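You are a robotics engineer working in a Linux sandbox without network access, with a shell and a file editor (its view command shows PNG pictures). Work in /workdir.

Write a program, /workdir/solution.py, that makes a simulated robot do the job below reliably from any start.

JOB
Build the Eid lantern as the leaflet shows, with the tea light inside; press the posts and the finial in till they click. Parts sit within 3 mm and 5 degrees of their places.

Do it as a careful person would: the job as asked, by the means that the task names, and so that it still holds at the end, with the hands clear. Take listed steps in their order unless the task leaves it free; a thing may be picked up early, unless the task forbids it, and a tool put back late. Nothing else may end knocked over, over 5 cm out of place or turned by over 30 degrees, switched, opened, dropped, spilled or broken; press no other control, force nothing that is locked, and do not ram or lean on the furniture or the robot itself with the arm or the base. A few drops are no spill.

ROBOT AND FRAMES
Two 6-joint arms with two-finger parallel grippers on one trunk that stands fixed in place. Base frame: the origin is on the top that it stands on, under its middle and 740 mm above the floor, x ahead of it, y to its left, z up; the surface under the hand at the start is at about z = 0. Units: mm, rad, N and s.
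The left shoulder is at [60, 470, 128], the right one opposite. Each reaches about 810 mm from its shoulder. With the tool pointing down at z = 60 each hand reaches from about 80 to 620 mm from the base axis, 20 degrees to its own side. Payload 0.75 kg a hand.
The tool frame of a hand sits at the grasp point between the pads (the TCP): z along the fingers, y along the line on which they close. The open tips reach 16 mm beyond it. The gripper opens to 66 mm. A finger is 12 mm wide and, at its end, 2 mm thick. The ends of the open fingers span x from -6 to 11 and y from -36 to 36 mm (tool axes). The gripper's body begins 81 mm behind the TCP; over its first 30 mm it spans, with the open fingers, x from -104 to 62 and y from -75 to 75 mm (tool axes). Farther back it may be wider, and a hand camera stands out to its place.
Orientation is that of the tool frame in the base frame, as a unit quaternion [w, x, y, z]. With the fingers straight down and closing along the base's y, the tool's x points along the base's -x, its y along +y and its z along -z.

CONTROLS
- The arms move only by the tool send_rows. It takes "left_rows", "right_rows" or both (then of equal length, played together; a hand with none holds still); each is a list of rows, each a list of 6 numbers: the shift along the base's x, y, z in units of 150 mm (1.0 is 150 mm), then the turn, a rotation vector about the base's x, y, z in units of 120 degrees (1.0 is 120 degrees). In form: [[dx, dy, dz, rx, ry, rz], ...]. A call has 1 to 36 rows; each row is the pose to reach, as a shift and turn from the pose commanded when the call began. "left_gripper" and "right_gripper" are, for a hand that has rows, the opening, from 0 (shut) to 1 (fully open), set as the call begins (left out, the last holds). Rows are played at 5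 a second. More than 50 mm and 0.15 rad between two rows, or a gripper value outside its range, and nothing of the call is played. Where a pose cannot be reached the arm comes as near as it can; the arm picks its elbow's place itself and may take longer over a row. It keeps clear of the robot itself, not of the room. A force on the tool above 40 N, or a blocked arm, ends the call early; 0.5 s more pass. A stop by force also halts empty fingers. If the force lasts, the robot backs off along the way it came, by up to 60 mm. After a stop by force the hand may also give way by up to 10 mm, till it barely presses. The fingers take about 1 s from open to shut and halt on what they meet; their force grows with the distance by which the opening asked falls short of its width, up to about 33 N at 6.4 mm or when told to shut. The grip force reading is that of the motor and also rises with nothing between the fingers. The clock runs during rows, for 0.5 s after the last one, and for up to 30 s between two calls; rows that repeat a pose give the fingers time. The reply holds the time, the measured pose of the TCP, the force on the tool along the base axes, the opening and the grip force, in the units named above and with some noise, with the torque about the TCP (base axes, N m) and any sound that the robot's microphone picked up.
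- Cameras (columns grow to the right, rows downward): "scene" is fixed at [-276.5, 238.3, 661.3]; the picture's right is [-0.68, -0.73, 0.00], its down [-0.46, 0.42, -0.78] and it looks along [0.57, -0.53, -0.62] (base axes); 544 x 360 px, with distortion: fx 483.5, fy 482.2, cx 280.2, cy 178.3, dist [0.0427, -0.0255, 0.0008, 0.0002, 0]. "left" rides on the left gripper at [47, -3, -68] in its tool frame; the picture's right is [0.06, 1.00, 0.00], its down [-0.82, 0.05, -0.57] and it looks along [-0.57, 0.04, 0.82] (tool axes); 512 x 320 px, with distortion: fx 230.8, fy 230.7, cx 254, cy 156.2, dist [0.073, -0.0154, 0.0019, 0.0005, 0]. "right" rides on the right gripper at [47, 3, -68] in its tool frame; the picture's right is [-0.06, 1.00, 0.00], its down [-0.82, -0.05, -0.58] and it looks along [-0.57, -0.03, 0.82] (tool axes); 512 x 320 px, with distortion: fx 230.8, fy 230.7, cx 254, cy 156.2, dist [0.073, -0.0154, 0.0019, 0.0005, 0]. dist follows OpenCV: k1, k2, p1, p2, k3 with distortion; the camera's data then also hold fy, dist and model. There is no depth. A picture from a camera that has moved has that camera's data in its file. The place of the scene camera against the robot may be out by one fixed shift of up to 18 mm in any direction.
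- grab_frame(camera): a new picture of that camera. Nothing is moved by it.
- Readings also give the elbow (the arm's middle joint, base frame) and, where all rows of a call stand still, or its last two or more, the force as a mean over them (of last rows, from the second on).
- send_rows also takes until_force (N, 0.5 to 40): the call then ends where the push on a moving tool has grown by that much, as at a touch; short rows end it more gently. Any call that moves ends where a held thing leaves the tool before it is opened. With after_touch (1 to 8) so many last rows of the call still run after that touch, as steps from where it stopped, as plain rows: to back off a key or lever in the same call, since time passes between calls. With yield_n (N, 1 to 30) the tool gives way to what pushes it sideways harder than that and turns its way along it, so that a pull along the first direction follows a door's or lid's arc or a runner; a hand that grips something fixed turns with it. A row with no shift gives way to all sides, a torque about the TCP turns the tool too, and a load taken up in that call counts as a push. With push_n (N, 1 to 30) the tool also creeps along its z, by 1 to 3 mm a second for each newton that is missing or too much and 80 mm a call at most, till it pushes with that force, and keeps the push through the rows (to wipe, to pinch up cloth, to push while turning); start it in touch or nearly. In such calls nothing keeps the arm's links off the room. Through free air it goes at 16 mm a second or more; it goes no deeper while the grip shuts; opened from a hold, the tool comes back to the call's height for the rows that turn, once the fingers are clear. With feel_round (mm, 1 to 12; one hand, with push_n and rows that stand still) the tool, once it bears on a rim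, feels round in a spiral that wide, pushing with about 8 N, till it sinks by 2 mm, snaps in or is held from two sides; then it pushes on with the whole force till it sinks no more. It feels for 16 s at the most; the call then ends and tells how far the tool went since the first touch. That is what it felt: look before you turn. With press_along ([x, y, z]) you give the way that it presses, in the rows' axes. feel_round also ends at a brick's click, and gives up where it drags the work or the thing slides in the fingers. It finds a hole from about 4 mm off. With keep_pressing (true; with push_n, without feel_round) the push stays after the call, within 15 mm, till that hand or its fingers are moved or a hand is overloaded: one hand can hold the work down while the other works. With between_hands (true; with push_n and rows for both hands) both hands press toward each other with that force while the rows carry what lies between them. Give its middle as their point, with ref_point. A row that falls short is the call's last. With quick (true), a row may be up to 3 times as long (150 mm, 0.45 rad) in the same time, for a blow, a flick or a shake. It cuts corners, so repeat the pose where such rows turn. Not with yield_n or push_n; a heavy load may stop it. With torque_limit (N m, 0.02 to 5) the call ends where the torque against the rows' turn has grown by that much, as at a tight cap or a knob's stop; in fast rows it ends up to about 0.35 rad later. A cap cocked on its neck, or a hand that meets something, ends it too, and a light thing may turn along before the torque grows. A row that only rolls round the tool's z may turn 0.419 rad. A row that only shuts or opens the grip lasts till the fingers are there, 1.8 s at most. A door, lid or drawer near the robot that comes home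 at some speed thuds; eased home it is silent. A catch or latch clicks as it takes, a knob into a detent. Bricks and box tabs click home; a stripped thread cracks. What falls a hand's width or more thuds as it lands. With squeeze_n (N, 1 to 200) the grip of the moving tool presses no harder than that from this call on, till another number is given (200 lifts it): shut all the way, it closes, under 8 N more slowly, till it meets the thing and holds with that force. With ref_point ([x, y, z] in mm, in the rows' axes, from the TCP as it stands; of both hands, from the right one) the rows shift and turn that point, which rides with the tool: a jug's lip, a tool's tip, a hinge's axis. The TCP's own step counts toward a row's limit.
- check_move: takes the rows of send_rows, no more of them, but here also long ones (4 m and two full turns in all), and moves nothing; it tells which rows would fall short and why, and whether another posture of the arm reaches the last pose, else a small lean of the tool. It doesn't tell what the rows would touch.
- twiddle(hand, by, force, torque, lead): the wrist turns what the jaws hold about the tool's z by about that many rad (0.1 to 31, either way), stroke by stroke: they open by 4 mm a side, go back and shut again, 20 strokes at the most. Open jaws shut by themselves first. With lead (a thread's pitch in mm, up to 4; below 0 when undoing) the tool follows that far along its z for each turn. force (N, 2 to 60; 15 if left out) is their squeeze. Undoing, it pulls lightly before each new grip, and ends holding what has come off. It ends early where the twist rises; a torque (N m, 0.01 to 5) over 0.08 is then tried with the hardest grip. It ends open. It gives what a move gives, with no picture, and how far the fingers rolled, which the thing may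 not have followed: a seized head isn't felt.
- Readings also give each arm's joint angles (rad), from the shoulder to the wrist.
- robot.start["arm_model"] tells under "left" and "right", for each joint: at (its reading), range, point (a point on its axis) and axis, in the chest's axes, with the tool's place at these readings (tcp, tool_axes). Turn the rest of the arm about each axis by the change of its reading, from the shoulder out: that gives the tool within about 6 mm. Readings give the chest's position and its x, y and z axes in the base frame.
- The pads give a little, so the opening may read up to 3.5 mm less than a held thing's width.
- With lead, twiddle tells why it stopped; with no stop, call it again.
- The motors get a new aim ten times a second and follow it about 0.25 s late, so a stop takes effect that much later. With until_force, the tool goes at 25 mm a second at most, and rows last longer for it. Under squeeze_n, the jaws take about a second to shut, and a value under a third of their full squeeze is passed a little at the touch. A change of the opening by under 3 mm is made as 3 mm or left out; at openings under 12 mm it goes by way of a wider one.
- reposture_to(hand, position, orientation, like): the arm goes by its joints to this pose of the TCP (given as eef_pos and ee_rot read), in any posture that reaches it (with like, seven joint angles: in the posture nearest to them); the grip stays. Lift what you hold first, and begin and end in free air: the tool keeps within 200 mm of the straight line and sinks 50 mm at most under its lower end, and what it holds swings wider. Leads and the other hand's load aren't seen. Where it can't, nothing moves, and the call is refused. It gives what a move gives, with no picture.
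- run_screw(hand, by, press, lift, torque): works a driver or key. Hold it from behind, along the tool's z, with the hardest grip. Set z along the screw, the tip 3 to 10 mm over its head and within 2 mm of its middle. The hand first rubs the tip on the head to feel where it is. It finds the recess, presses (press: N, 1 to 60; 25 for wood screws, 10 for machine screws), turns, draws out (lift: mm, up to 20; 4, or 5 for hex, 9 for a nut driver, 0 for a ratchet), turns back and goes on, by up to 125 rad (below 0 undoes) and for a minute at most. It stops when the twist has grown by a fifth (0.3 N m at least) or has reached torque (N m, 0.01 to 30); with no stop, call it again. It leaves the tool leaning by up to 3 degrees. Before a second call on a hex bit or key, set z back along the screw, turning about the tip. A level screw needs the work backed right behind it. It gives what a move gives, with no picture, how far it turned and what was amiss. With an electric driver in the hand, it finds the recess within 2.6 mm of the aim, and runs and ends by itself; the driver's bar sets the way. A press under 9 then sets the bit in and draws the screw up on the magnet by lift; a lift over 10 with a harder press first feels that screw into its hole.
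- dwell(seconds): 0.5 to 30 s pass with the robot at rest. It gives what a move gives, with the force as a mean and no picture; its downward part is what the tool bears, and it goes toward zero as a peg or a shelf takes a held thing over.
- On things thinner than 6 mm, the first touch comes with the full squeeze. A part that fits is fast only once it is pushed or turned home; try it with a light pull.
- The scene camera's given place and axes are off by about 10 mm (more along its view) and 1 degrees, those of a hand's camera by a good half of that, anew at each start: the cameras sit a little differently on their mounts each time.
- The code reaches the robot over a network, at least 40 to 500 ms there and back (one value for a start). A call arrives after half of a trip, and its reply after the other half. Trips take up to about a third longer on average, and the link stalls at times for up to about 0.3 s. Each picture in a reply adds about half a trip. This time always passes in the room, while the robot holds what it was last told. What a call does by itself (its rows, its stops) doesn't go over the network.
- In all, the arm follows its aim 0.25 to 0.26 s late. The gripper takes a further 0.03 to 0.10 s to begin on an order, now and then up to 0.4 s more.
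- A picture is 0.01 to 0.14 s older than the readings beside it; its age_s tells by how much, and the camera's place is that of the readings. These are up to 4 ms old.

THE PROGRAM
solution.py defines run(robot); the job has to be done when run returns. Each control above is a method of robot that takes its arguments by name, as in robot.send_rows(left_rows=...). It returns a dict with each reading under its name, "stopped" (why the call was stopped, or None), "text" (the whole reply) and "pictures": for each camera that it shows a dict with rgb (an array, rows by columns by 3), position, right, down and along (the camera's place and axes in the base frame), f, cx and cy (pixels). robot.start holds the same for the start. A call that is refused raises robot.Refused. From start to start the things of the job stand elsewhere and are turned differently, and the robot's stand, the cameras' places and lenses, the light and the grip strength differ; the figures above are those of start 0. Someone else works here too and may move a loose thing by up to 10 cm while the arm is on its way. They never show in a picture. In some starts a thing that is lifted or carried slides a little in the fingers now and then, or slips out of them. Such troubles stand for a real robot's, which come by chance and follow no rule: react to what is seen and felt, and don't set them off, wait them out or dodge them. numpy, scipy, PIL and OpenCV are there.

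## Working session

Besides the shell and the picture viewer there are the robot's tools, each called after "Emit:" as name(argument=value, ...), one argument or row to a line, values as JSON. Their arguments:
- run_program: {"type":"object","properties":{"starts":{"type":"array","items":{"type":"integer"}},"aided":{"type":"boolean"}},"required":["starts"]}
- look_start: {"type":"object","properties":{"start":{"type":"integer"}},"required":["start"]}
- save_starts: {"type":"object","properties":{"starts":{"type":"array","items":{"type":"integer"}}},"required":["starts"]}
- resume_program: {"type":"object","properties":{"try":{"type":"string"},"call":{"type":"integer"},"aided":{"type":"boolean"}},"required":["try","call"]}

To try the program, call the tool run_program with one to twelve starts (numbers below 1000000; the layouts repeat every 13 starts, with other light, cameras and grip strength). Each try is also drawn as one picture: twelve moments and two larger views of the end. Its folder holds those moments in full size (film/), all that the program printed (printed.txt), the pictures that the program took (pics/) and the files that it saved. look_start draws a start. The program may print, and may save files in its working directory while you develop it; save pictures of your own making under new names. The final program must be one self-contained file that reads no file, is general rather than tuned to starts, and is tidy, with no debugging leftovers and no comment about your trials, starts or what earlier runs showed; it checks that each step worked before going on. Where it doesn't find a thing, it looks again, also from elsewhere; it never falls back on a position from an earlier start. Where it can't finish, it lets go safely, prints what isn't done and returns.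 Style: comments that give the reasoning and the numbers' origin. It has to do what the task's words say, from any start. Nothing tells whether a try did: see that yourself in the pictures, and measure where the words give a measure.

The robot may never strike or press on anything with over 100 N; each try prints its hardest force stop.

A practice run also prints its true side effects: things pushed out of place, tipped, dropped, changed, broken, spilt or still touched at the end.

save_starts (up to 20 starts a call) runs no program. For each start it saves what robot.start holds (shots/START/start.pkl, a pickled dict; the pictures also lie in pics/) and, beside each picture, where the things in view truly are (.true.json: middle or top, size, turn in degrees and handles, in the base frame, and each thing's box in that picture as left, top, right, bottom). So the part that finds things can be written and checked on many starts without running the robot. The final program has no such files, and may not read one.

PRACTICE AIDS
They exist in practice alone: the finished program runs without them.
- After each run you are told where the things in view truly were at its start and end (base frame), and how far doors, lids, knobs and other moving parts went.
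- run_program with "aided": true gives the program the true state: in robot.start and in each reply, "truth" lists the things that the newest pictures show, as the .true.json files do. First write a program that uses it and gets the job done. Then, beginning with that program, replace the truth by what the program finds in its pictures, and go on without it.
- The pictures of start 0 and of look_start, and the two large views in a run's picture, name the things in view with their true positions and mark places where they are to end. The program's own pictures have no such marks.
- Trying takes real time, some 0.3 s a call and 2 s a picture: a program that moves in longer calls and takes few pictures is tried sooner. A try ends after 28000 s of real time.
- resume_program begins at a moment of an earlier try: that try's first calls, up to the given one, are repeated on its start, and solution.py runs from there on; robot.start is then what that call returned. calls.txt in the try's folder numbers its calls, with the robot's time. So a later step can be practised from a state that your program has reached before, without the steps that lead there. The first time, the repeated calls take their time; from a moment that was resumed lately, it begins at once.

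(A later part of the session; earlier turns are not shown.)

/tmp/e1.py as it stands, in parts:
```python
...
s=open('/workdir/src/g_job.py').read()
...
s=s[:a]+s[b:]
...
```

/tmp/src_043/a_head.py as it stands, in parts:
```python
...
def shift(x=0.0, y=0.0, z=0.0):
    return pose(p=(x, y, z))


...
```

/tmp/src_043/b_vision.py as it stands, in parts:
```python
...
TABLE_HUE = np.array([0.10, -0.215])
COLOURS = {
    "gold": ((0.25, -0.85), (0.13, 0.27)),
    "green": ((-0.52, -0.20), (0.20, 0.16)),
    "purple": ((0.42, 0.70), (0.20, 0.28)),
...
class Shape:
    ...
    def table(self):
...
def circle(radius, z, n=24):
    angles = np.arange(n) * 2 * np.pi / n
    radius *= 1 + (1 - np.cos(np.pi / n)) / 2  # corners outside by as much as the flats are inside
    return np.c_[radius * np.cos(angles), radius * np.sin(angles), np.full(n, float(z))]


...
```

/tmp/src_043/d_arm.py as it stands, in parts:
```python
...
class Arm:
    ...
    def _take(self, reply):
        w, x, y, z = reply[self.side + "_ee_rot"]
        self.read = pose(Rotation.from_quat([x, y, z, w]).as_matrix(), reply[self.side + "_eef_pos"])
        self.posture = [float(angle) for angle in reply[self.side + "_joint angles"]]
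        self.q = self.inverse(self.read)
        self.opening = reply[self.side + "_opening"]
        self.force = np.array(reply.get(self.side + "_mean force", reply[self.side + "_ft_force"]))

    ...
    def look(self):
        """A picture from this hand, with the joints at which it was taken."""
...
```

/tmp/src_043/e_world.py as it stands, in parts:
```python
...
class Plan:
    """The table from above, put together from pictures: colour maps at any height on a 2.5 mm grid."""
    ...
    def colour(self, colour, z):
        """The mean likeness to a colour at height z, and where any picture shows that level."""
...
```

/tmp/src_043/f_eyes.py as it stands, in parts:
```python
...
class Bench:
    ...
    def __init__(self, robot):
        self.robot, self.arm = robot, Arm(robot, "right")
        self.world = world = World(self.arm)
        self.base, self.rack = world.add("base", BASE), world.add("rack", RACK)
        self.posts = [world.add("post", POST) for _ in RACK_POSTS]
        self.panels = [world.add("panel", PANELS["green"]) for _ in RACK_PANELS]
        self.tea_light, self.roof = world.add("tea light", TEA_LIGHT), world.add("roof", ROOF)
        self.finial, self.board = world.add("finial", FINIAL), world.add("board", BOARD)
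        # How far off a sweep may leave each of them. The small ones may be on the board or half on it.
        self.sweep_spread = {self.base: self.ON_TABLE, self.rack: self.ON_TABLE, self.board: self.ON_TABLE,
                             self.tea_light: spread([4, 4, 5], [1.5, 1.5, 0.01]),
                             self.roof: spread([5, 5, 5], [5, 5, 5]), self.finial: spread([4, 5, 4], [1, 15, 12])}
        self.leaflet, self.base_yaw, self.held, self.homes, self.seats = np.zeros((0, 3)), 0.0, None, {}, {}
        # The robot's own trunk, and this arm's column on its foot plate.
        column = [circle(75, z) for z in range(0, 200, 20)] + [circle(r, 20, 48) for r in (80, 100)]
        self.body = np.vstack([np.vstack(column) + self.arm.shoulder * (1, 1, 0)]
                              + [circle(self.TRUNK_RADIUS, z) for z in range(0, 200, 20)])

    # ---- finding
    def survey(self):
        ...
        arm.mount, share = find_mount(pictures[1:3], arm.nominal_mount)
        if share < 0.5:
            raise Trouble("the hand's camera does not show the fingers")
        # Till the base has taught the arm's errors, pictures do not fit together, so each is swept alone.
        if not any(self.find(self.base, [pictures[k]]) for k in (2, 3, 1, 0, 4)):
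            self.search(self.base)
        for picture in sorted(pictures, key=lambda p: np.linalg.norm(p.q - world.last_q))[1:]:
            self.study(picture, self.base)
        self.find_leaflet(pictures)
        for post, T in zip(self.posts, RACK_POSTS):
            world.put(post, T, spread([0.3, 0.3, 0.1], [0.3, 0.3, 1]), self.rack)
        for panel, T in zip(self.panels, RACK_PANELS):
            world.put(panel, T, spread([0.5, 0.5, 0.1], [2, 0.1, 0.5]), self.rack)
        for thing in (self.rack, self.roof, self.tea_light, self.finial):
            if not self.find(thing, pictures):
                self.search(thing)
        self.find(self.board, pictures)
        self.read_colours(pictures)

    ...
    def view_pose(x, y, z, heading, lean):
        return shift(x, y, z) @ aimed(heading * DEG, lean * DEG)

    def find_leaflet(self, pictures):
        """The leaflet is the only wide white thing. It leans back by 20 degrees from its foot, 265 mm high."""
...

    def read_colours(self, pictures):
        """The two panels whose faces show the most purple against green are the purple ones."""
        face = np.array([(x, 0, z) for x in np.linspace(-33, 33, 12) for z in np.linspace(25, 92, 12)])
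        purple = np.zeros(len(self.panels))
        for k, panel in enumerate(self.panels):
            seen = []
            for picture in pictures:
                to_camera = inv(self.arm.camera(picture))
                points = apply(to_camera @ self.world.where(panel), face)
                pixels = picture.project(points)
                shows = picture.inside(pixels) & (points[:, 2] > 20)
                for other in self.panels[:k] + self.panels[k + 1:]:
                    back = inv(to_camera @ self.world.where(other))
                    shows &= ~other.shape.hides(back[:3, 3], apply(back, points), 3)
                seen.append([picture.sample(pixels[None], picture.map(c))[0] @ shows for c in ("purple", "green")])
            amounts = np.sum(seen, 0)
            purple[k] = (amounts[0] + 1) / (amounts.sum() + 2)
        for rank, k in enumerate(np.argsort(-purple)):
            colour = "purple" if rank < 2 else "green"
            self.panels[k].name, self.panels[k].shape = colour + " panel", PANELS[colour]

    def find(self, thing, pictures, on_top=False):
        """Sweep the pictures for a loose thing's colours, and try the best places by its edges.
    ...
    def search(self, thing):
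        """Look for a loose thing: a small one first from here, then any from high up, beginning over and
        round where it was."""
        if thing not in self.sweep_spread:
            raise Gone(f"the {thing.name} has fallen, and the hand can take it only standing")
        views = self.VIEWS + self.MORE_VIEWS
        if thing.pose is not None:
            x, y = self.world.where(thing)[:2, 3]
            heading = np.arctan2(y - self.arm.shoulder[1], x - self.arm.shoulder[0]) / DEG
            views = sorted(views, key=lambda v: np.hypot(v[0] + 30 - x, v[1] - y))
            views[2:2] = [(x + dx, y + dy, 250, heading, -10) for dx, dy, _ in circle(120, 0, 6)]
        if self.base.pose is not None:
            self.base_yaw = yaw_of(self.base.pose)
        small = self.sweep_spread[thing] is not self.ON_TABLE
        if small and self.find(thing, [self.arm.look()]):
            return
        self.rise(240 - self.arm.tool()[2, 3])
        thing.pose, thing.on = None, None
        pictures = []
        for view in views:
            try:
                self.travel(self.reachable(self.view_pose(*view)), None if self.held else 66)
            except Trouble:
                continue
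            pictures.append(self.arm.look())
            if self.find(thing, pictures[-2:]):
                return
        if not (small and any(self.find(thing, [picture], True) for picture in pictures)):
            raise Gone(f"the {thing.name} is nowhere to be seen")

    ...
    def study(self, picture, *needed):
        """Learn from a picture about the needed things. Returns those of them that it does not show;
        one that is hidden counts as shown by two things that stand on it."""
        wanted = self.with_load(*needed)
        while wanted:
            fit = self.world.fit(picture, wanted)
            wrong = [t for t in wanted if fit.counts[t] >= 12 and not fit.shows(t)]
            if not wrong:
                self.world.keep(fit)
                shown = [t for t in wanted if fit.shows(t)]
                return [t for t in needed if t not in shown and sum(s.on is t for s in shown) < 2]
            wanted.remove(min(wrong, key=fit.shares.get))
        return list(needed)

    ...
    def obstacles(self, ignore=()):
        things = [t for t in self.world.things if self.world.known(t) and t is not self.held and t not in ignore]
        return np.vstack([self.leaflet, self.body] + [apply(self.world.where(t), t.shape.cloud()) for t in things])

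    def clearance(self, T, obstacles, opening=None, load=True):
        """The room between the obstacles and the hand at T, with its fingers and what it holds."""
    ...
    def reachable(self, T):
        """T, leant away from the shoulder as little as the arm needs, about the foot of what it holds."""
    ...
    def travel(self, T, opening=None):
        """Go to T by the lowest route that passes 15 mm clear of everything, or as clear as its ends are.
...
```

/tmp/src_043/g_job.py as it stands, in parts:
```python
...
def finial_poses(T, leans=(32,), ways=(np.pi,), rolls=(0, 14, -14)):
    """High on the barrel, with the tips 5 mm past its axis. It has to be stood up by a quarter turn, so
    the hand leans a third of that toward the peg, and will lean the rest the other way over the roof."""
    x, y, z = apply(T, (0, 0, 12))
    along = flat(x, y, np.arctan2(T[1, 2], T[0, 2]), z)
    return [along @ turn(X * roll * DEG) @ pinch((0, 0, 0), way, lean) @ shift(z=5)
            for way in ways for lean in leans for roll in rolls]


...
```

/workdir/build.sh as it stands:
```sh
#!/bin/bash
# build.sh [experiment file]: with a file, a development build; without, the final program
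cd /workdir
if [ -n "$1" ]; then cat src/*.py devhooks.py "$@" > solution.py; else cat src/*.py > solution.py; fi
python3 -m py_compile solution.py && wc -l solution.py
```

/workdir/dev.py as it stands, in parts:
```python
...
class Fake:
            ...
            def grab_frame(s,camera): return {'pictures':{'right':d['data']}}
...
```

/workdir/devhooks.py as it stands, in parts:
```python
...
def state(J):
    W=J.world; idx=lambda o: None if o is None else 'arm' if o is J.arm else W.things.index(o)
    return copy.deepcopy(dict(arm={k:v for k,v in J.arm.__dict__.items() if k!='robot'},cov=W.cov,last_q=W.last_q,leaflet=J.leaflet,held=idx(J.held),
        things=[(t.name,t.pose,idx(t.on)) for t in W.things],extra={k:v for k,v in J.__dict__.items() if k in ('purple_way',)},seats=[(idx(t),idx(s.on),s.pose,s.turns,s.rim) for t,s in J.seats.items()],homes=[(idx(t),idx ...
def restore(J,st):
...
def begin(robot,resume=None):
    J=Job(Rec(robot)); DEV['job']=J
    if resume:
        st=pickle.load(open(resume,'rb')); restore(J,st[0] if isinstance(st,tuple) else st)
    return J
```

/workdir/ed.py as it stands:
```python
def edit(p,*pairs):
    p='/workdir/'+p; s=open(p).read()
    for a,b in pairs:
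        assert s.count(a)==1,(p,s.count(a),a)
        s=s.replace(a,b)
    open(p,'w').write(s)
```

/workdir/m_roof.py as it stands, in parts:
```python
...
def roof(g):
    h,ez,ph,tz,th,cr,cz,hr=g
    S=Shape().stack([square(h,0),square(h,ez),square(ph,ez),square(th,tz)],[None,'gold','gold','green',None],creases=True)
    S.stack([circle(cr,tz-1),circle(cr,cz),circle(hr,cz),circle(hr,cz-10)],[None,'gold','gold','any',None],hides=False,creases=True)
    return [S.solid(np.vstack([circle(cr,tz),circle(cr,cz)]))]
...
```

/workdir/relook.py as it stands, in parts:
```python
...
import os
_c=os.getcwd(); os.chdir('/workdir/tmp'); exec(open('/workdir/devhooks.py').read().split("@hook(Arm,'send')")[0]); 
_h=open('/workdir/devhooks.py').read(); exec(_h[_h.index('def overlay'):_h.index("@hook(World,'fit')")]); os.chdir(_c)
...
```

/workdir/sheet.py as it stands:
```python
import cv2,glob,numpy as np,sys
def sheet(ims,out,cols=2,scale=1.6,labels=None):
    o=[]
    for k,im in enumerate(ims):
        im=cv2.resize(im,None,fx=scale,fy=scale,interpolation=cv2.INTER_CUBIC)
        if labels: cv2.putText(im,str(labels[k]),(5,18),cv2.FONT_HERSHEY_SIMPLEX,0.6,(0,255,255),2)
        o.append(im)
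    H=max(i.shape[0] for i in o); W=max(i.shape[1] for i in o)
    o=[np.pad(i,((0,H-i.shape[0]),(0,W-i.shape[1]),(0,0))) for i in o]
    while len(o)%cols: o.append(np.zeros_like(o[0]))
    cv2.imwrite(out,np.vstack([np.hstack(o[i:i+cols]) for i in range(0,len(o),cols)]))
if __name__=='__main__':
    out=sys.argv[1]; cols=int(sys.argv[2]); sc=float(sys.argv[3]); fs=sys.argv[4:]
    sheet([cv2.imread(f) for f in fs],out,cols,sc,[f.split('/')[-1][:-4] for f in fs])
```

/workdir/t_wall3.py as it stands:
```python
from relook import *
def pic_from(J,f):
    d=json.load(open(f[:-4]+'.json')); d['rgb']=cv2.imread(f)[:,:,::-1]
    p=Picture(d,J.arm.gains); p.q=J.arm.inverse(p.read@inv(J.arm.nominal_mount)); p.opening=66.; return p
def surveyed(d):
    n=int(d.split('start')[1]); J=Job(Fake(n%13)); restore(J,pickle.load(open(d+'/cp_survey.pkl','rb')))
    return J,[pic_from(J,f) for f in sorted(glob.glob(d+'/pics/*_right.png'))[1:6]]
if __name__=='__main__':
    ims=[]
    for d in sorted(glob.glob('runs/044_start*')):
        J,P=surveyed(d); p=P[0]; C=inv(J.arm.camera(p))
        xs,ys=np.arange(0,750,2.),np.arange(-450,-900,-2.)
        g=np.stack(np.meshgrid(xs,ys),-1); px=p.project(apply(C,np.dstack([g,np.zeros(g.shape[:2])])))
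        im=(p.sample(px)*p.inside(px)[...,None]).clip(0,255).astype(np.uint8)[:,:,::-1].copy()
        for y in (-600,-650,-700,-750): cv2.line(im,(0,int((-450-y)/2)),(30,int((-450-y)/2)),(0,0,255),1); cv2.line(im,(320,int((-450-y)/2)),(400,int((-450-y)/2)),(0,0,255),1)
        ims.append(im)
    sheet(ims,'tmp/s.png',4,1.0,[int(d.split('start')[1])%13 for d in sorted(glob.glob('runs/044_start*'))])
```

View /workdir/tmp/s.png

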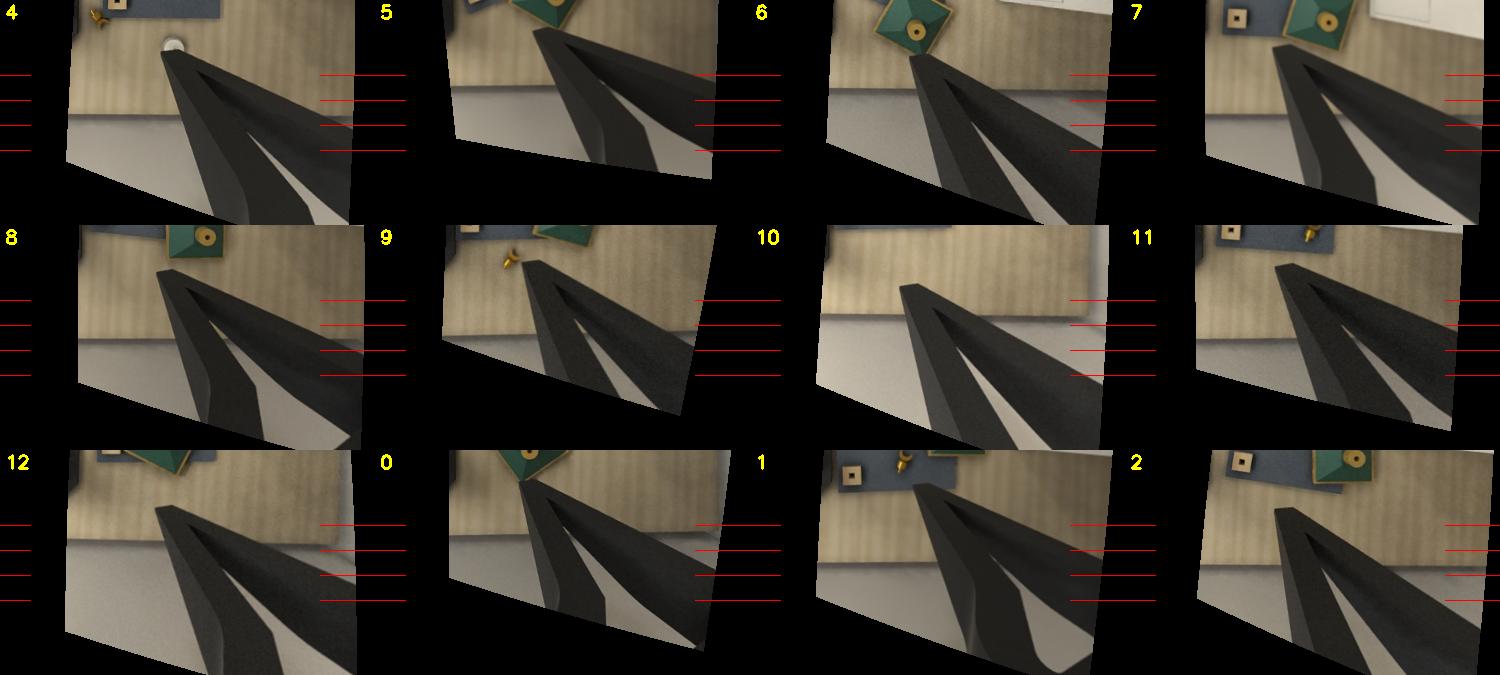

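```bash
cd /workdir && awk '/checkpoint 11/{f=1} f' runs/044_start54/log.txt | sed 's/stopped in row/row/; s/(right hand): the held thing left the tool; the commanded pose is now the measured one//' | cut -c1-150 | grep -v " inch " | head -90
```

```text
== checkpoint 11 call 391 t 583.3
392  590.4 travel   tool [ 180.5 -260.6   76.4] F [1.2 0.9 0. ] o27.0  
393   look finial 0.90/50 s2.5   -> tool [ 181.1 -261.4   76.3]
394  592.4 straight tool [ 172.5 -260.7   35.7] F [1.  0.6 0.9] o27.0  
395   look finial 0.50/134 s3.1   -> tool [ 172.3 -259.5   35.4]
396  593.6 straight tool [ 173.7 -260.5   23. ] F [-0.9  0.6  1.1] o27.0  
400  597.7 relax    tool [ 173.5 -262.6   16.9] F [-0.6 -1.5  0.3] o27.0  
401  599.4 grip     tool [ 173.6 -262.4   17. ] F [-0. -1. -0.] o16.2  
402  601.4 !! LOST finial held [-149.4   -81.59   29.53] [91.92  9.83 -0.16] o0.0 row 6  
403  603.2 rise     tool [ 172.1 -260.3   86.6] F [-0.2  0.5 -2.4] o0.0  
404   !! SEARCH finial
   found finial [ 167.53 -277.79    8.91  -84.1   -50.22  -93.75]
406  610.6 travel   tool [ 160.5 -254.7   78.2] F [0.8 2.4 0.5] o27.0  
407   look finial 0.35/97 s1.9 MISSING ['finial', 'finial']  -> tool [ 160.6 -254.4   78.7]
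407   look finial 0.32/94 s1.7 MISSING ['finial', 'finial']  -> tool [ 160.6 -254.4   78.7]
407   !! SEARCH finial
   found finial [ 173.75 -278.19    4.71   -6.25  127.25  122.39]
409  614.5 travel   tool [ 172.4 -260.6   73.3] F [ 0.8  2.5 -0.4] o27.0  
410   look finial 0.55/110 s3.3   -> tool [ 170.1 -261.7   73.7]
411  616.5 straight tool [ 170.1 -261.1   30.8] F [0.2 0.8 1.1] o27.0  
412   look finial 0.51/125 s3.6   -> tool [ 170.2 -261.3   30.9]
413  617.7 straight tool [ 170.3 -261.3   16.7] F [ 0.8 -0.1  0.5] o27.0  
416  620.8 relax    tool [ 170.3 -260.8   14.4] F [ 0.3 -0.9  1.1] o27.0  
417  622.6 grip     tool [ 170.3 -260.6   14.5] F [-0.1 -0.6 -0.1] o16.2  
418  624.4 straight held [-149.06  -85.09   25.5 ] [94.01 15.41 -2.58] F [ 0.   0.2 -2.4] o16.2  
419  627.6 !! LOST finial held [-139.85  -86.12   76.47] [ 96.43 -20.62 -24.45] o0.0 row 11  
420  629.4 rise     tool [ 167.3 -266.3  135.1] F [ 0.2  0.4 -2.3] o0.0  
421   !! SEARCH finial
   found finial [ 175.29 -279.24   -0.29   31.96 -106.5   -98.52]
423  638.2 travel   tool [ 167.1 -268.9   67.8] F [0.9 0.6 1.4] o27.0  
424   look finial 0.54/68 s3.4   -> tool [ 166.1 -268.6   67. ]
425  639.6 straight tool [ 168.4 -268.7   33. ] F [-0.5  0.1  0.8] o27.0  
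426   look finial 0.67/147 s5.3   -> tool [ 169.  -269.9   33.2]
427  640.8 straight tool [ 167.8 -267.7   23.9] F [-0.5 -1.4  1.3] o27.0  
432  646.4 grip     tool [ 168.3 -264.9   16.7] F [-2.5  0.7  6. ] o16.2  
433  648.2 straight held [-141.8   -83.42   30.28] [ 90.48 -34.95 -30.65] F [ 0.5  0.  -1.4] o16.2  
434  653.8 !! LOST finial held [-141.6   -84.16  214.67] [ 90.31 -35.37 -30.66] o0.0 row 8  : thud
row 8 (right hand): th
435  655.5 rise     tool [ 168.4 -265.6  272.6] F [-0.4 -0.6 -1.4] o0.0  
436   !! SEARCH finial
438  660.9 travel   tool [ 150.8 -219.2  280.4] F [-1.5 -1.8 -2.4] o65.7  
   found finial [ 221.18 -227.98    6.29   87.05  -41.06  -50.21]
440  665.4 travel   tool [ 202.2 -220.3   72.9] F [1.4 1.4 0.3] o26.7  
441   look finial 1.00/48 s1.5   -> tool [ 202.1 -219.9   73.1]
442  666.8 straight tool [ 205.7 -227.1   33.1] F [-0.3  0.6  2.1] o26.7  
443   look finial 0.73/135 s2.8   -> tool [ 205.9 -227.    32.3]
444  667.9 straight tool [ 207.2 -231.    21.1] F [ 0.  -0.3  0.9] o26.7  
446  670.1 relax    tool [ 207.1 -231.2   19.4] F [-0.8 -0.6  2.5] o26.7  
447  672.0 grip     tool [ 206.9 -231.4   19.3] F [ 0.3 -0.8  0.5] o16.2  
448  673.8 straight held [-107.46  -30.43   26.89] [83.97 40.89 22.91] F [ 0.6 -0.7 -2.2] o16.2  
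449  677.2 !! LOST finial held [-107.66  -30.94  147.75] [83.98 40.66 22.7 ] o0.0 row 6  
450  679.0 rise     tool [ 206.  -232.5  209.3] F [ 0.   0.2 -1.7] o0.0  
451   !! SEARCH finial
453  682.1 rise     tool [ 205.  -236.8  239. ] F [ 0.8  1.1 -1.8] o0.0  
454  685.4 travel   tool [ 149.6 -220.5  280.9] F [-1.2 -0.9 -1.5] o66.0  
456  688.3 travel   tool [ 271.3 -219.5  280.4] F [-3.7 -0.9 -1.7] o66.0  
457   look finial 0.84/70 s1.0   -> tool [ 270.9 -219.2  280.7]
   found finial [ 168.3  -218.28    9.82  107.31  -23.64  117.93]
458  695.3 travel   tool [ 176.4 -221.8   79. ] F [1.3 1.9 0.1] o27.0  
459   look finial 0.89/96 s2.3   -> tool [ 176.9 -220.7   79.4]
460  697.3 straight tool [ 174.1 -223.8   38.2] F [0.  0.3 1.4] o27.0  
461   look finial 0.83/120 s2.0   -> tool [ 174.5 -223.    38.2]
462  698.4 straight tool [ 174.2 -222.    25.3] F [0.4 0.6 1.1] o27.0  
466  703.1 grip     tool [ 174.  -224.    15.4] F [-0.5  1.   3.7] o16.2  
467  704.9 straight held [-160.71  -31.23   28.35] [-10.53 -85.97 -12.39] F [-0.3  0.3 -2.3] o16.2  
468  709.1 travel   held [-171.74  -37.21   34.36] [ 79.88 -48.76  28.81] F [ 0.6 -1.9 -0.3] o16.2  
469   look finial 0.86/129 s1.8  grip [-0.33 -0.23 -0.31 -0.11 -2.    0.21] -> held [-172.26  -36.76   34.55] [ 80.63 -50.09  27.32]
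470  711.0 straight held [-171.9   -35.57   18.63] [ 79.86 -48.84  28.98] F [0.  1.9 1. ] o16.2  
474  715.1 relax    held [-171.65  -35.62   12.12] [ 79.76 -48.12  28.87] F [ 0.5 -0.4  0.8] o16.2  
475  716.4 grip     held [-168.57  -36.37   15.55] [ 80.24 -47.41  28.04] F [ 2.2 -1.8  7.4] o25.8  
476  718.2 rise     tool [ 156.5 -217.9   65.3] F [ 0.4  0.2 -1.3] o27.3  
477  720.7 travel   tool [ 142.2 -207.8   77.4] F [-0.8 -2.8  0. ] o27.3  
478   look finial 0.13/45 s1.9 MISSING ['finial', 'finial']  -> tool [ 142.1 -207.5   77.2]
478   look finial 0.16/44 s1.5 MISSING ['finial', 'finial']  -> tool [ 142.1 -207.5   77.2]
478   !! SEARCH finial
480  725.7 rise     tool [ 140.2 -208.   238.5] F [-0.8  0.5 -1. ] o27.3  
481  733.4 travel   tool [ 149.4 -220.   279.9] F [-0.4  1.7  0.5] o66.0  
   found finial [ 174.12 -227.61   11.4    22.61  118.44  114.55]
   !! Trouble the hand finds no way to take the finial
   !! SHOVE finial [ 174.12 -227.61   11.4 ]
483  741.1 travel   tool [ 189.5 -233.9   54.4] F [0.2 0.7 1.6] o0.0  
484   look finial 0.91/45 s1.3   -> tool [ 190.3 -233.5   54.8]
485  742.4 straight tool [ 188.9 -233.6   24.5] F [0.4 0.2 1.5] o0.0  
!! MOVED crescent finial [ 173. -217.    9.] -> [ 128. -146.    8.] yaw 171.0 tilt 102
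489  748.6 straight tool [ 144.7 -155.2   18.4] F [-0.1 -2.4  1. ] o0.0  
490  750.3 rise     tool [ 144.6 -156.    62.4] F [ 0.2  0.7 -1.4] o0.0  
490   !! SEARCH finial
   found finial [ 131.86 -159.91    8.13    6.82  120.72  116.84]
   shoved to [ 131.86 -159.91    8.13]
492  758.1 travel   tool [ 149.6 -150.6   76.8] F [-0.7 -2.5 -1.1] o27.0  
```

```bash
cd /workdir && cat > /tmp/x_g.py <<'E'
def run(robot):
    import os
    J=begin(robot,'/workdir/runs/044_start54/look_443.pkl'); arm=J.arm; arm._take(robot.start)
    def snap(tag):
        r=J.robot.grab_frame(camera='right'); cv2.imwrite('g_%s.png'%tag,r['pictures']['right']['rgb'][:,:,::-1])
        print(tag,r['t'],r['right_opening'],r['right_grip_force'],r['right_eef_pos'],[(t['centre'],t['yaw'],t['tilt']) for t in r['truth'] if 'finial' in t['name']])
    snap('a')
    for k,dz in enumerate((8,8,10,30,40,40)):
        r=J.robot.send_rows(right_rows=[[0,0,dz/300,0,0,0],[0,0,dz/150,0,0,0]]); print(r['stopped']); snap('b%d'%k)
E
./build.sh /tmp/x_g.py
```

```text
2055 solution.py
```

Emit:
resume_program(
  try="044_start54",
  call=447,
  aided=true,
)

```text
start 54: the program crashed; ended at 672 s after 1 calls; force stops 0; side effects: lantern finial is still touched; picture: runs/045_start54/film.png
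truly, at the start (base frame, mm): lantern base middle [330.0, -213.0, 11.0], turned 171.0 degrees; green lantern panel middle [420.0, 38.0, 57.0], turned -67.0 degrees; purple lantern panel middle [389.0, 25.0, 57.0], turned -67.0 degrees; purple lantern panel middle [326.0, -2.0, 57.0], turned -67.0 degrees; green lantern panel middle [357.0, 11.0, 57.0], turned -67.0 degrees; battery tea light middle [229.0, -354.0, 26.0], turned -151.0 degrees; lantern roof middle [423.0, -448.0, 39.0], turned 1.0 degrees; lantern post middle [218.0, -18.0, 65.0], turned -67.0 degrees; lantern post middle [240.0, -69.0, 65.0], turned -67.0 degrees; lantern post middle [269.0, 4.0, 65.0], turned -67.0 degrees; lantern post middle [290.0, -48.0, 65.0], turned -67.0 degrees; crescent finial middle [151.0, -272.0, 9.0], turned 148.0 degrees; lantern parts board middle [321.0, -439.0, 10.0], turned -98.0 degrees; green t-shirt middle [304.0, 208.0, 23.0], its own corners (two of the hem, then the upper outer ends) [[215.0, 188.0, 2.0], [285.0, 129.0, 15.0], [359.0, 120.0, 11.0], [269.0, 309.0, 1.0]], the middle of its top edge [411.0, 175.0, 14.0], 24% lying open; lantern leaflet middle [619.0, -220.0, 133.0], turned -90.0 degrees; lantern parts rack middle [316.0, -6.0, 11.0], turned -67.0 degrees
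truly, at the end (base frame, mm): lantern base middle [324.0, -215.0, 11.0], turned 172.0 degrees; purple lantern panel middle [318.0, -256.0, 67.0], turned 172.0 degrees; purple lantern panel middle [330.0, -173.0, 67.0], turned 172.0 degrees; green lantern panel middle [283.0, -208.0, 67.0], turned -98.0 degrees; lantern roof middle [324.0, -215.0, 142.0], turned 82.0 degrees; lantern post middle [277.0, -250.0, 62.0], turned -8.0 degrees; lantern post middle [289.0, -167.0, 62.0], turned -9.0 degrees; lantern post middle [360.0, -262.0, 62.0], turned -97.0 degrees; lantern post middle [372.0, -179.0, 62.0], turned -8.0 degrees; crescent finial middle [202.0, -235.0, 9.0], turned 124.0 degrees; lantern parts board middle [321.0, -439.0, 10.0], turned -98.0 degrees; lantern parts rack middle [316.0, -8.0, 11.0], turned -66.0 degrees; green t-shirt middle [304.0, 208.0, 23.0], its own corners (two of the hem, then the upper outer ends) [[215.0, 188.0, 2.0], [285.0, 129.0, 15.0], [359.0, 120.0, 11.0], [269.0, 309.0, 1.0]], the middle of its top edge [411.0, 175.0, 14.0], 24% lying open; lantern leaflet middle [619.0, -220.0, 133.0], turned -90.0 degrees
Traceback (most recent call last):
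  File "solution.py", line 2053, in run
    snap('a')
    ~~~~^^^^^
  File "solution.py", line 2052, in snap
    print(tag,r['t'],r['right_opening'],r['right_grip_force'],r['right_eef_pos'],[(t['centre'],t['yaw'],t['tilt']) for t in r['truth'] if 'finial' in t['name']])
              ~^^^^^
KeyError: 't'
```

```bash
cd /workdir && sed -i "s/print(tag,r\['t'\],r\['right_opening'\],r\['right_grip_force'\],r\['right_eef_pos'\],/print(tag,/; s/print(r\['stopped'\])/print(r['stopped'],r['t'],r['right_opening'],r['right_grip_force'],r['right_eef_pos'])/" /tmp/x_g.py && ./build.sh /tmp/x_g.py
```

```text
2055 solution.py
```

Emit:
resume_program(
  try="044_start54",
  call=447,
  aided=true,
)

```text
start 54: the program ran to its end; ended at 679 s after 13 calls; force stops 0; side effects: lantern finial is still touched; picture: runs/046_start54/film.png
truly, at the start (base frame, mm): lantern base middle [330.0, -213.0, 11.0], turned 171.0 degrees; green lantern panel middle [420.0, 38.0, 57.0], turned -67.0 degrees; purple lantern panel middle [389.0, 25.0, 57.0], turned -67.0 degrees; purple lantern panel middle [326.0, -2.0, 57.0], turned -67.0 degrees; green lantern panel middle [357.0, 11.0, 57.0], turned -67.0 degrees; battery tea light middle [229.0, -354.0, 26.0], turned -151.0 degrees; lantern roof middle [423.0, -448.0, 39.0], turned 1.0 degrees; lantern post middle [218.0, -18.0, 65.0], turned -67.0 degrees; lantern post middle [240.0, -69.0, 65.0], turned -67.0 degrees; lantern post middle [269.0, 4.0, 65.0], turned -67.0 degrees; lantern post middle [290.0, -48.0, 65.0], turned -67.0 degrees; crescent finial middle [151.0, -272.0, 9.0], turned 148.0 degrees; lantern parts board middle [321.0, -439.0, 10.0], turned -98.0 degrees; green t-shirt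 middle [304.0, 208.0, 23.0], its own corners (two of the hem, then the upper outer ends) [[215.0, 188.0, 2.0], [285.0, 129.0, 15.0], [359.0, 120.0, 11.0], [269.0, 309.0, 1.0]], the middle of its top edge [411.0, 175.0, 14.0], 24% lying open; lantern leaflet middle [619.0, -220.0, 133.0], turned -90.0 degrees; lantern parts rack middle [316.0, -6.0, 11.0], turned -67.0 degrees
truly, at the end (base frame, mm): lantern base middle [324.0, -215.0, 11.0], turned 172.0 degrees; purple lantern panel middle [318.0, -256.0, 67.0], turned 172.0 degrees; purple lantern panel middle [330.0, -173.0, 67.0], turned 172.0 degrees; green lantern panel middle [283.0, -208.0, 67.0], turned -98.0 degrees; lantern roof middle [324.0, -215.0, 142.0], turned 82.0 degrees; lantern post middle [277.0, -250.0, 62.0], turned -8.0 degrees; lantern post middle [289.0, -167.0, 62.0], turned -9.0 degrees; lantern post middle [360.0, -262.0, 62.0], turned -97.0 degrees; lantern post middle [372.0, -179.0, 62.0], turned -8.0 degrees; crescent finial middle [206.0, -235.0, 140.0], turned 123.0 degrees; lantern parts board middle [321.0, -439.0, 10.0], turned -98.0 degrees; lantern parts rack middle [316.0, -8.0, 11.0], turned -66.0 degrees; green t-shirt middle [304.0, 208.0, 23.0], its own corners (two of the hem, then the upper outer ends) [[215.0, 188.0, 2.0], [285.0, 129.0, 15.0], [359.0, 120.0, 11.0], [269.0, 309.0, 1.0]], the middle of its top edge [411.0, 175.0, 14.0], 24% lying open; lantern leaflet middle [619.0, -220.0, 133.0], turned -90.0 degrees
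a [([202.0, -235.0, 9.0], 124.0, 92)]
None 673.1 16.2 30.0 [205.9, -240.6, 25.3]
b0 [([202.0, -238.0, 13.0], 124.0, 91)]
None 674.2 16.2 30.2 [205.8, -240.8, 32.3]
b1 [([202.0, -238.0, 20.0], 124.0, 91)]
None 675.3 16.2 29.7 [205.9, -240.7, 42.1]
b2 [([202.0, -238.0, 30.0], 124.0, 91)]
None 676.4 16.2 29.9 [206.0, -240.1, 71.9]
b3 [([204.0, -237.0, 60.0], 124.0, 92)]
None 677.5 16.2 29.7 [206.5, -239.9, 108.6]
b4 [([205.0, -237.0, 98.0], 123.0, 92)]
None 678.6 16.2 30.0 [206.8, -237.1, 150.0]
b5 [([206.0, -235.0, 139.0], 123.0, 92)]
```

```bash
cd /workdir && python3 - <<'E'
from sheet import *
ims=[(255*(cv2.imread(f'runs/046_start54/g_{t}.png')[40:200,170:340]/255.)**0.7).astype(np.uint8) for t in ('a','b1','b5')]
sheet(ims,'tmp/s.png',3,3)
E
grep -n "^ *44[6-9]\b" runs/044_start54/calls.txt | cut -c1-300
```

```text
446:446 670.1 s send_rows
447:447 672.0 s send_rows
448:448 673.8 s send_rows
449:449 677.2 s send_rows
```

View /workdir/tmp/s.png

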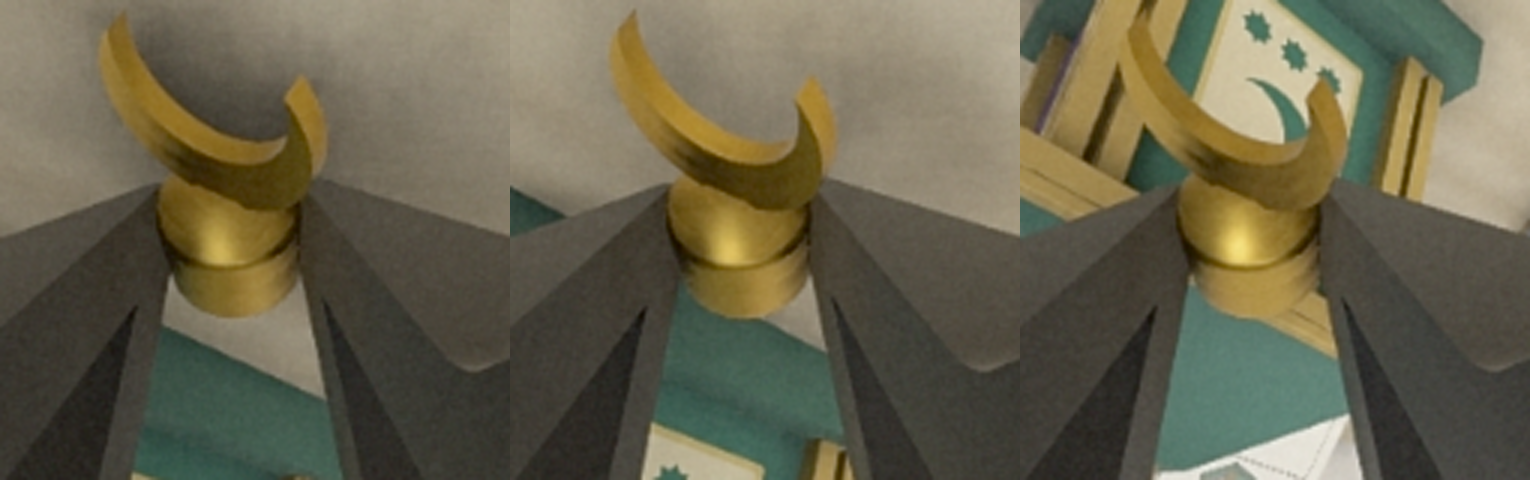

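```bash
cd /workdir && awk '$1>=244 && $1<=256' runs/044_start44/log.txt | cut -c1-170; awk '/checkpoint 11/{f=1} f' runs/044_start44/log.txt | cut -c1-150 | grep -v " inch " | head -42; grep -B3 -A1 "MOVED" runs/044_start44/log.txt | head -12 | cut -c1-150
```

```text
244  360.1 inch     tool [242.7  24.7 103. ] F [0.5 2.1 1.2] o19.8  
245  361.1 inch     tool [242.6  24.8  98. ] F [0.7 1.6 1.1] o19.8  
246  363.0 grip     tool [242.1  24.8  97.4] F [-0.3 -0.9  2.2] o0.9  
247  364.8 straight held [-28.02 185.2   32.27] [0.2  0.44 4.25] F [ 0.4 -0.4 -2.2] o0.9  
248  366.9 !! LOST green panel held [-27.71 180.63  86.96] [0.38 0.77 4.3 ] o0.0 stopped in row 3 (right hand): the held thing left the tool; the commanded pose is now th
249  368.7 rise     tool [241.5  19.8 233.7] F [-2.5 -4.8 -2.7] o0.0  
251  371.8 travel   tool [312.2  26.5 143.9] F [1.  1.6 1.2] o0.0  
252   look rack 0.96/268 green  0.88/80 green  0.94/31 s3.0   -> tool [312.1  26.3 143.5]
253  373.7 travel   tool [239.1  26.4 159.3] F [2.6 5.4 0.2] o20.0  
254   look rack 0.98/360 green  0.90/50 green  0.87/53 s1.7   -> tool [239.   26.2 159.4]
255  376.0 straight tool [240.3  25.2 118.9] F [0.2 1.2 1.5] o20.0  
256   look rack 0.97/390 green  0.85/60 green  0.87/53 s2.3   -> tool [240.3  25.  119. ]
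== checkpoint 11 call 351 t 510.2
!! MOVED crescent finial [  93. -329.    9.] -> [ 113. -270.    9.] yaw 128.0 tilt 92
352  516.9 travel   tool [  86.1 -325.5   75.5] F [-0.6 -0.3  0.7] o27.1  
!! MOVED crescent finial [ 113. -270.    9.] -> [ 122. -251.    9.] yaw 150.0 tilt 89
353   look finial 0.00/87 s0.7 MISSING ['finial', 'finial']  -> tool [  86.2 -326.4   75.8]
353   look finial 0.00/112 s2.3 MISSING ['finial', 'finial']  -> tool [  86.2 -326.4   75.8]
353   !! SEARCH finial
!! MOVED crescent finial [ 122. -251.    9.] -> [ 114. -246.    9.] yaw 148.0 tilt 92
!! MOVED crescent finial [ 114. -246.    9.] -> [ 121. -251.    9.] yaw 148.0 tilt 92
355  522.0 rise     tool [  86.1 -326.3  240.6] F [-0.8 -0.4 -1.1] o27.1  
356  529.3 travel   tool [ 150.  -220.2  279.9] F [-2.1 -2.7 -2.1] o66.0  
   found finial [ 107.34 -259.45    9.26   54.11  114.77  121.3 ]
   !! Trouble the hand finds no way to take the finial
   !! SHOVE finial [ 107.34 -259.45    9.26]
358  537.6 travel   tool [ 123.9 -271.7   53.8] F [0.2 0.7 0.5] o0.0  
359   look finial 0.94/32 s0.9   -> tool [ 123.  -271.6   53.6]
360  539.1 straight tool [ 123.4 -271.4   26.2] F [-0.6  0.4  1.3] o0.0  
!! MOVED crescent finial [ 121. -251.    9.] -> [ 102. -218.    9.] yaw -158.0 tilt 91
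363  544.5 straight tool [  99.9 -183.    18.3] F [-0.6 -3.2  0.6] o0.0  
364  546.3 rise     tool [  98.9 -183.6   63. ] F [ 1.  -0.2 -1.6] o0.0  
364   !! SEARCH finial
366  550.8 rise     tool [  97.8 -183.3  240.5] F [-0.6 -1.  -2.1] o0.0  
367  554.7 travel   tool [ 149.5 -219.9  280.4] F [-0.4 -2.2 -1.2] o66.0  
   found finial [  97.98 -226.72    7.53   20.55 -116.73 -112.11]
   shoved to [  97.98 -226.72    7.53]
369  561.1 travel   tool [  91.8 -212.4   74.5] F [0.5 1.2 0.4] o27.1  
370   look finial 0.84/98 s0.9   -> tool [  91.4 -212.9   74.7]
371  563.2 straight tool [  92.5 -211.2   34.2] F [-1.   0.3  0.9] o27.1  
372   look finial 0.78/117 s1.4   -> tool [  92.8 -211.6   33.9]
373  564.5 straight tool [  93.  -210.3   21.9] F [1.1 0.1 0.8] o27.1  
376  568.5 grip     tool [  93.3 -211.8   14.3] F [0.5 0.5 3. ] o16.3  
377  570.3 straight held [-159.22  -85.28   27.6 ] [90.65 18.64 21.04] F [-0.6 -0.8 -2. ] o16.3  
378  573.7 travel   held [-127.94  -82.23   34.42] [ 91.53 -10.46  -9.94] F [0.  0.8 0.8] o16.3  
379   look finial 0.75/102 s2.1  grip [-0.56 -0.16  0.47  0.01 -2.51  0.23] -> held [-128.44  -82.66   33.79] [ 89.04 -10.24 -10.16]
380  575.6 straight held [-128.96  -81.31   17.34] [ 91.46 -10.56 -10.04] F [ 0.1 -0.2  0.5] o16.3  
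385  580.9 relax    held [-127.94  -81.91    7.36] [ 91.55 -10.43  -9.89] F [ 0.3 -0.7  0.3] o16.3  
386  582.4 grip     held [-128.5   -81.71    7.55] [ 91.43 -10.42  -9.71] F [-0.1  0.4 -0.2] o27.3  
387  584.2 rise     tool [ 114.1 -221.1   59.3] F [-0.6 -0.7 -2.3] o27.3  
388  590.7 travel   tool [ 117.2 -222.3   76.9] F [ 0.5 -3.2 -0.9] o27.3  
389   look finial 0.85/74 s1.3   -> tool [ 116.5 -221.8   77.2]
390  592.8 straight tool [ 116.3 -223.1   34.3] F [0.2 1.5 1.6] o27.3  
391   look finial 0.79/105 s2.0   -> tool [ 117.2 -223.1   34.2]
351   look base 1.00/4 post 1.00/29 post 0.95/20 green  0.22/9 roof 0.96/335 s0.5   -> tool [ 139.8 -139.3  215.3]
  seated roof [ 0.27  0.17 -0.21 -0.17  0.22 -0.12]
== checkpoint 11 call 351 t 510.2
!! MOVED crescent finial [  93. -329.    9.] -> [ 113. -270.    9.] yaw 128.0 tilt 92
352  516.9 travel   tool [  86.1 -325.5   75.5] F [-0.6 -0.3  0.7] o27.1  
!! MOVED crescent finial [ 113. -270.    9.] -> [ 122. -251.    9.] yaw 150.0 tilt 89
353   look finial 0.00/87 s0.7 MISSING ['finial', 'finial']  -> tool [  86.2 -326.4   75.8]
353   look finial 0.00/112 s2.3 MISSING ['finial', 'finial']  -> tool [  86.2 -326.4   75.8]
353   !! SEARCH finial
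!! MOVED crescent finial [ 122. -251.    9.] -> [ 114. -246.    9.] yaw 148.0 tilt 92
!! MOVED crescent finial [ 114. -246.    9.] -> [ 121. -251.    9.] yaw 148.0 tilt 92
355  522.0 rise     tool [  86.1 -326.3  240.6] F [-0.8 -0.4 -1.1] o27.1  
```

```bash
cd /workdir && cat > /tmp/e1.py <<'E'
from ed import edit
edit('src/b_vision.py',
('''COLOURS = {
''','''COLOURS = {
    "table": (TABLE_HUE, (0.06, 0.06)),
'''))
edit('src/f_eyes.py',
('''        self.body = np.vstack([np.vstack(column) + self.arm.shoulder * (1, 1, 0)]
                              + [circle(self.TRUNK_RADIUS, z) for z in range(0, 200, 20)])
''','''        self.fixtures = np.vstack([np.vstack(column) + self.arm.shoulder * (1, 1, 0)]
                                  + [circle(self.TRUNK_RADIUS, z) for z in range(0, 200, 20)])
'''),
('[self.leaflet, self.body]','[self.leaflet, self.fixtures]'),
('''        self.find_leaflet(pictures)
''','''        self.find_leaflet(pictures)
        self.find_wall(pictures)
'''),
('''    def read_colours(self, pictures):
''','''    def find_wall(self, pictures):
        """The room's wall runs along the table's right edge, some 20 mm beyond it."""
        plan = Plan(self.arm, pictures, (100, -800), (400, -500))
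        like, seen = plan.colour("table", 0)
        amount = (like * seen).sum(1) / np.maximum(seen.sum(1), 1)
        edge = plan.xy[np.argmax(amount > amount.max() / 2), 0, 1]
        wall = [(x, edge - 20, z) for x in range(0, 700, 25) for z in range(0, 500, 25)]
        self.fixtures = np.vstack([self.fixtures, wall])

    def read_colours(self, pictures):
'''),
('''        for view in views:
            try:
                self.travel(self.reachable(self.view_pose(*view)), None if self.held else 66)
            except Trouble:
                continue
            pictures.append(self.arm.look())
            if self.find(thing, pictures[-2:]):
                return
''','''        for T in (self.reachable(self.view_pose(*view)) for view in views):
            with contextlib.suppress(Trouble):
                if self.clearance(T, self.obstacles(), 66) > 0:
                    self.travel(T, None if self.held else 66)
                    pictures.append(self.arm.look())
                    if self.find(thing, pictures[-2:]):
                        return
'''),
('''        """Learn from a picture about the needed things. Returns those of them that it does not show;
        one that is hidden counts as shown by two things that stand on it."""
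''','''        """Learn from a picture about the needed things. Returns those of them that it does not show. Two
        things that stand on one vouch for it, and one of them does if it is merely out of sight."""
'''),
('''                return [t for t in needed if t not in shown and sum(s.on is t for s in shown) < 2]
''','''                vouched = [t for t in needed if sum(s.on is t for s in shown) >= (1 if t in wanted else 2)]
                return [t for t in needed if t not in shown + vouched]
'''))
edit('src/g_job.py',
('''    """High on the barrel, with the tips 5 mm past its axis. It has to be stood up by a quarter turn, so
    the hand leans a third of that toward the peg, and will lean the rest the other way over the roof."""''',
'''    """High on the barrel, with the tips past its axis to a millimetre over the table. It has to be stood up
    by a quarter turn, so the hand leans a third of that toward the peg, and the rest back over the roof."""'''),
('@ shift(z=5)\n','@ shift(z=6.5)\n'))
edit('devhooks.py',("if k in ('purple_way',)","if k in ('fixtures',)"))
E
PYTHONPATH=. python3 /tmp/e1.py && cat > t_wall4.py <<'E'
from t_wall3 import *
for d in sorted(glob.glob('runs/044_start*')+glob.glob('runs/041_start*')+glob.glob('runs/039_start*')+glob.glob('runs/033_start*')+glob.glob('runs/030_start*'),key=lambda d:int(d.split('start')[1])%13):
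    J,P=surveyed(d); J.find_wall(P)
    plan = Plan(J.arm, P, (100, -800), (400, -500)); like, seen = plan.colour("table", 0)
    amount = (like * seen).sum(1) / np.maximum(seen.sum(1), 1); e=J.fixtures[-1,1]+20; i=int((e+800)/2.5)
    print(d[5:],int(d.split('start')[1])%13,e,'beyond %.2f within %.2f max %.2f'%(amount[:max(i-3,1)].max(),amount[i+3:i+20].min(),amount.max()))
E
python3 t_wall4.py
```

```text
044_start52 0 -617.5 beyond 0.13 within 0.90 max 0.96
041_start39 0 -617.5 beyond 0.12 within 0.90 max 0.96
039_start26 0 -617.5 beyond 0.12 within 0.88 max 0.95
030_start13 0 -620.0 beyond 0.11 within 0.90 max 0.96
044_start53 1 -675.0 beyond 0.12 within 0.92 max 0.96
041_start40 1 -675.0 beyond 0.11 within 0.92 max 0.95
039_start27 1 -675.0 beyond 0.16 within 0.91 max 0.96
030_start14 1 -675.0 beyond 0.16 within 0.90 max 0.97
044_start54 2 -680.0 beyond 0.15 within 0.90 max 0.95
041_start41 2 -677.5 beyond 0.11 within 0.92 max 0.97
039_start28 2 -677.5 beyond 0.10 within 0.94 max 0.97
041_start42 3 -677.5 beyond 0.17 within 0.88 max 0.95
039_start29 3 -675.0 beyond 0.11 within 0.94 max 0.96
044_start43 4 -677.5 beyond 0.10 within 0.93 max 0.96
033_start30 4 -677.5 beyond 0.08 within 0.95 max 0.96
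030_start17 4 -680.0 beyond 0.14 within 0.93 max 0.95
044_start44 5 -620.0 beyond 0.17 within 0.88 max 0.96
039_start31 5 -620.0 beyond 0.14 within 0.91 max 0.95
030_start18 5 -620.0 beyond 0.12 within 0.91 max 0.96
044_start45 6 -625.0 beyond 0.09 within 0.93 max 0.95
039_start32 6 -627.5 beyond 0.10 within 0.94 max 0.96
030_start19 6 -622.5 beyond 0.08 within 0.95 max 0.96
044_start46 7 -677.5 beyond 0.12 within 0.94 max 0.96
041_start33 7 -677.5 beyond 0.11 within 0.94 max 0.96
030_start20 7 -677.5 beyond 0.14 within 0.89 max 0.97
044_start47 8 -677.5 beyond 0.14 within 0.91 max 0.95
041_start34 8 -677.5 beyond 0.15 within 0.92 max 0.96
033_start21 8 -677.5 beyond 0.14 within 0.92 max 0.96
030_start8 8 -677.5 beyond 0.15 within 0.88 max 0.97
044_start48 9 -670.0 beyond 0.14 within 0.92 max 0.94
041_start35 9 -667.5 beyond 0.13 within 0.91 max 0.95
033_start22 9 -670.0 beyond 0.14 within 0.93 max 0.95
044_start49 10 -627.5 beyond 0.09 within 0.93 max 0.95
041_start36 10 -627.5 beyond 0.10 within 0.75 max 0.88
033_start23 10 -625.0 beyond 0.08 within 0.94 max 0.96
044_start50 11 -675.0 beyond 0.09 within 0.93 max 0.96
041_start37 11 -677.5 beyond 0.11 within 0.94 max 0.96
033_start24 11 -675.0 beyond 0.16 within 0.93 max 0.96
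030_start11 11 -675.0 beyond 0.11 within 0.95 max 0.97
044_start51 12 -627.5 beyond 0.10 within 0.92 max 0.95
041_start38 12 -630.0 beyond 0.08 within 0.94 max 0.95
033_start25 12 -630.0 beyond 0.13 within 0.91 max 0.93
```

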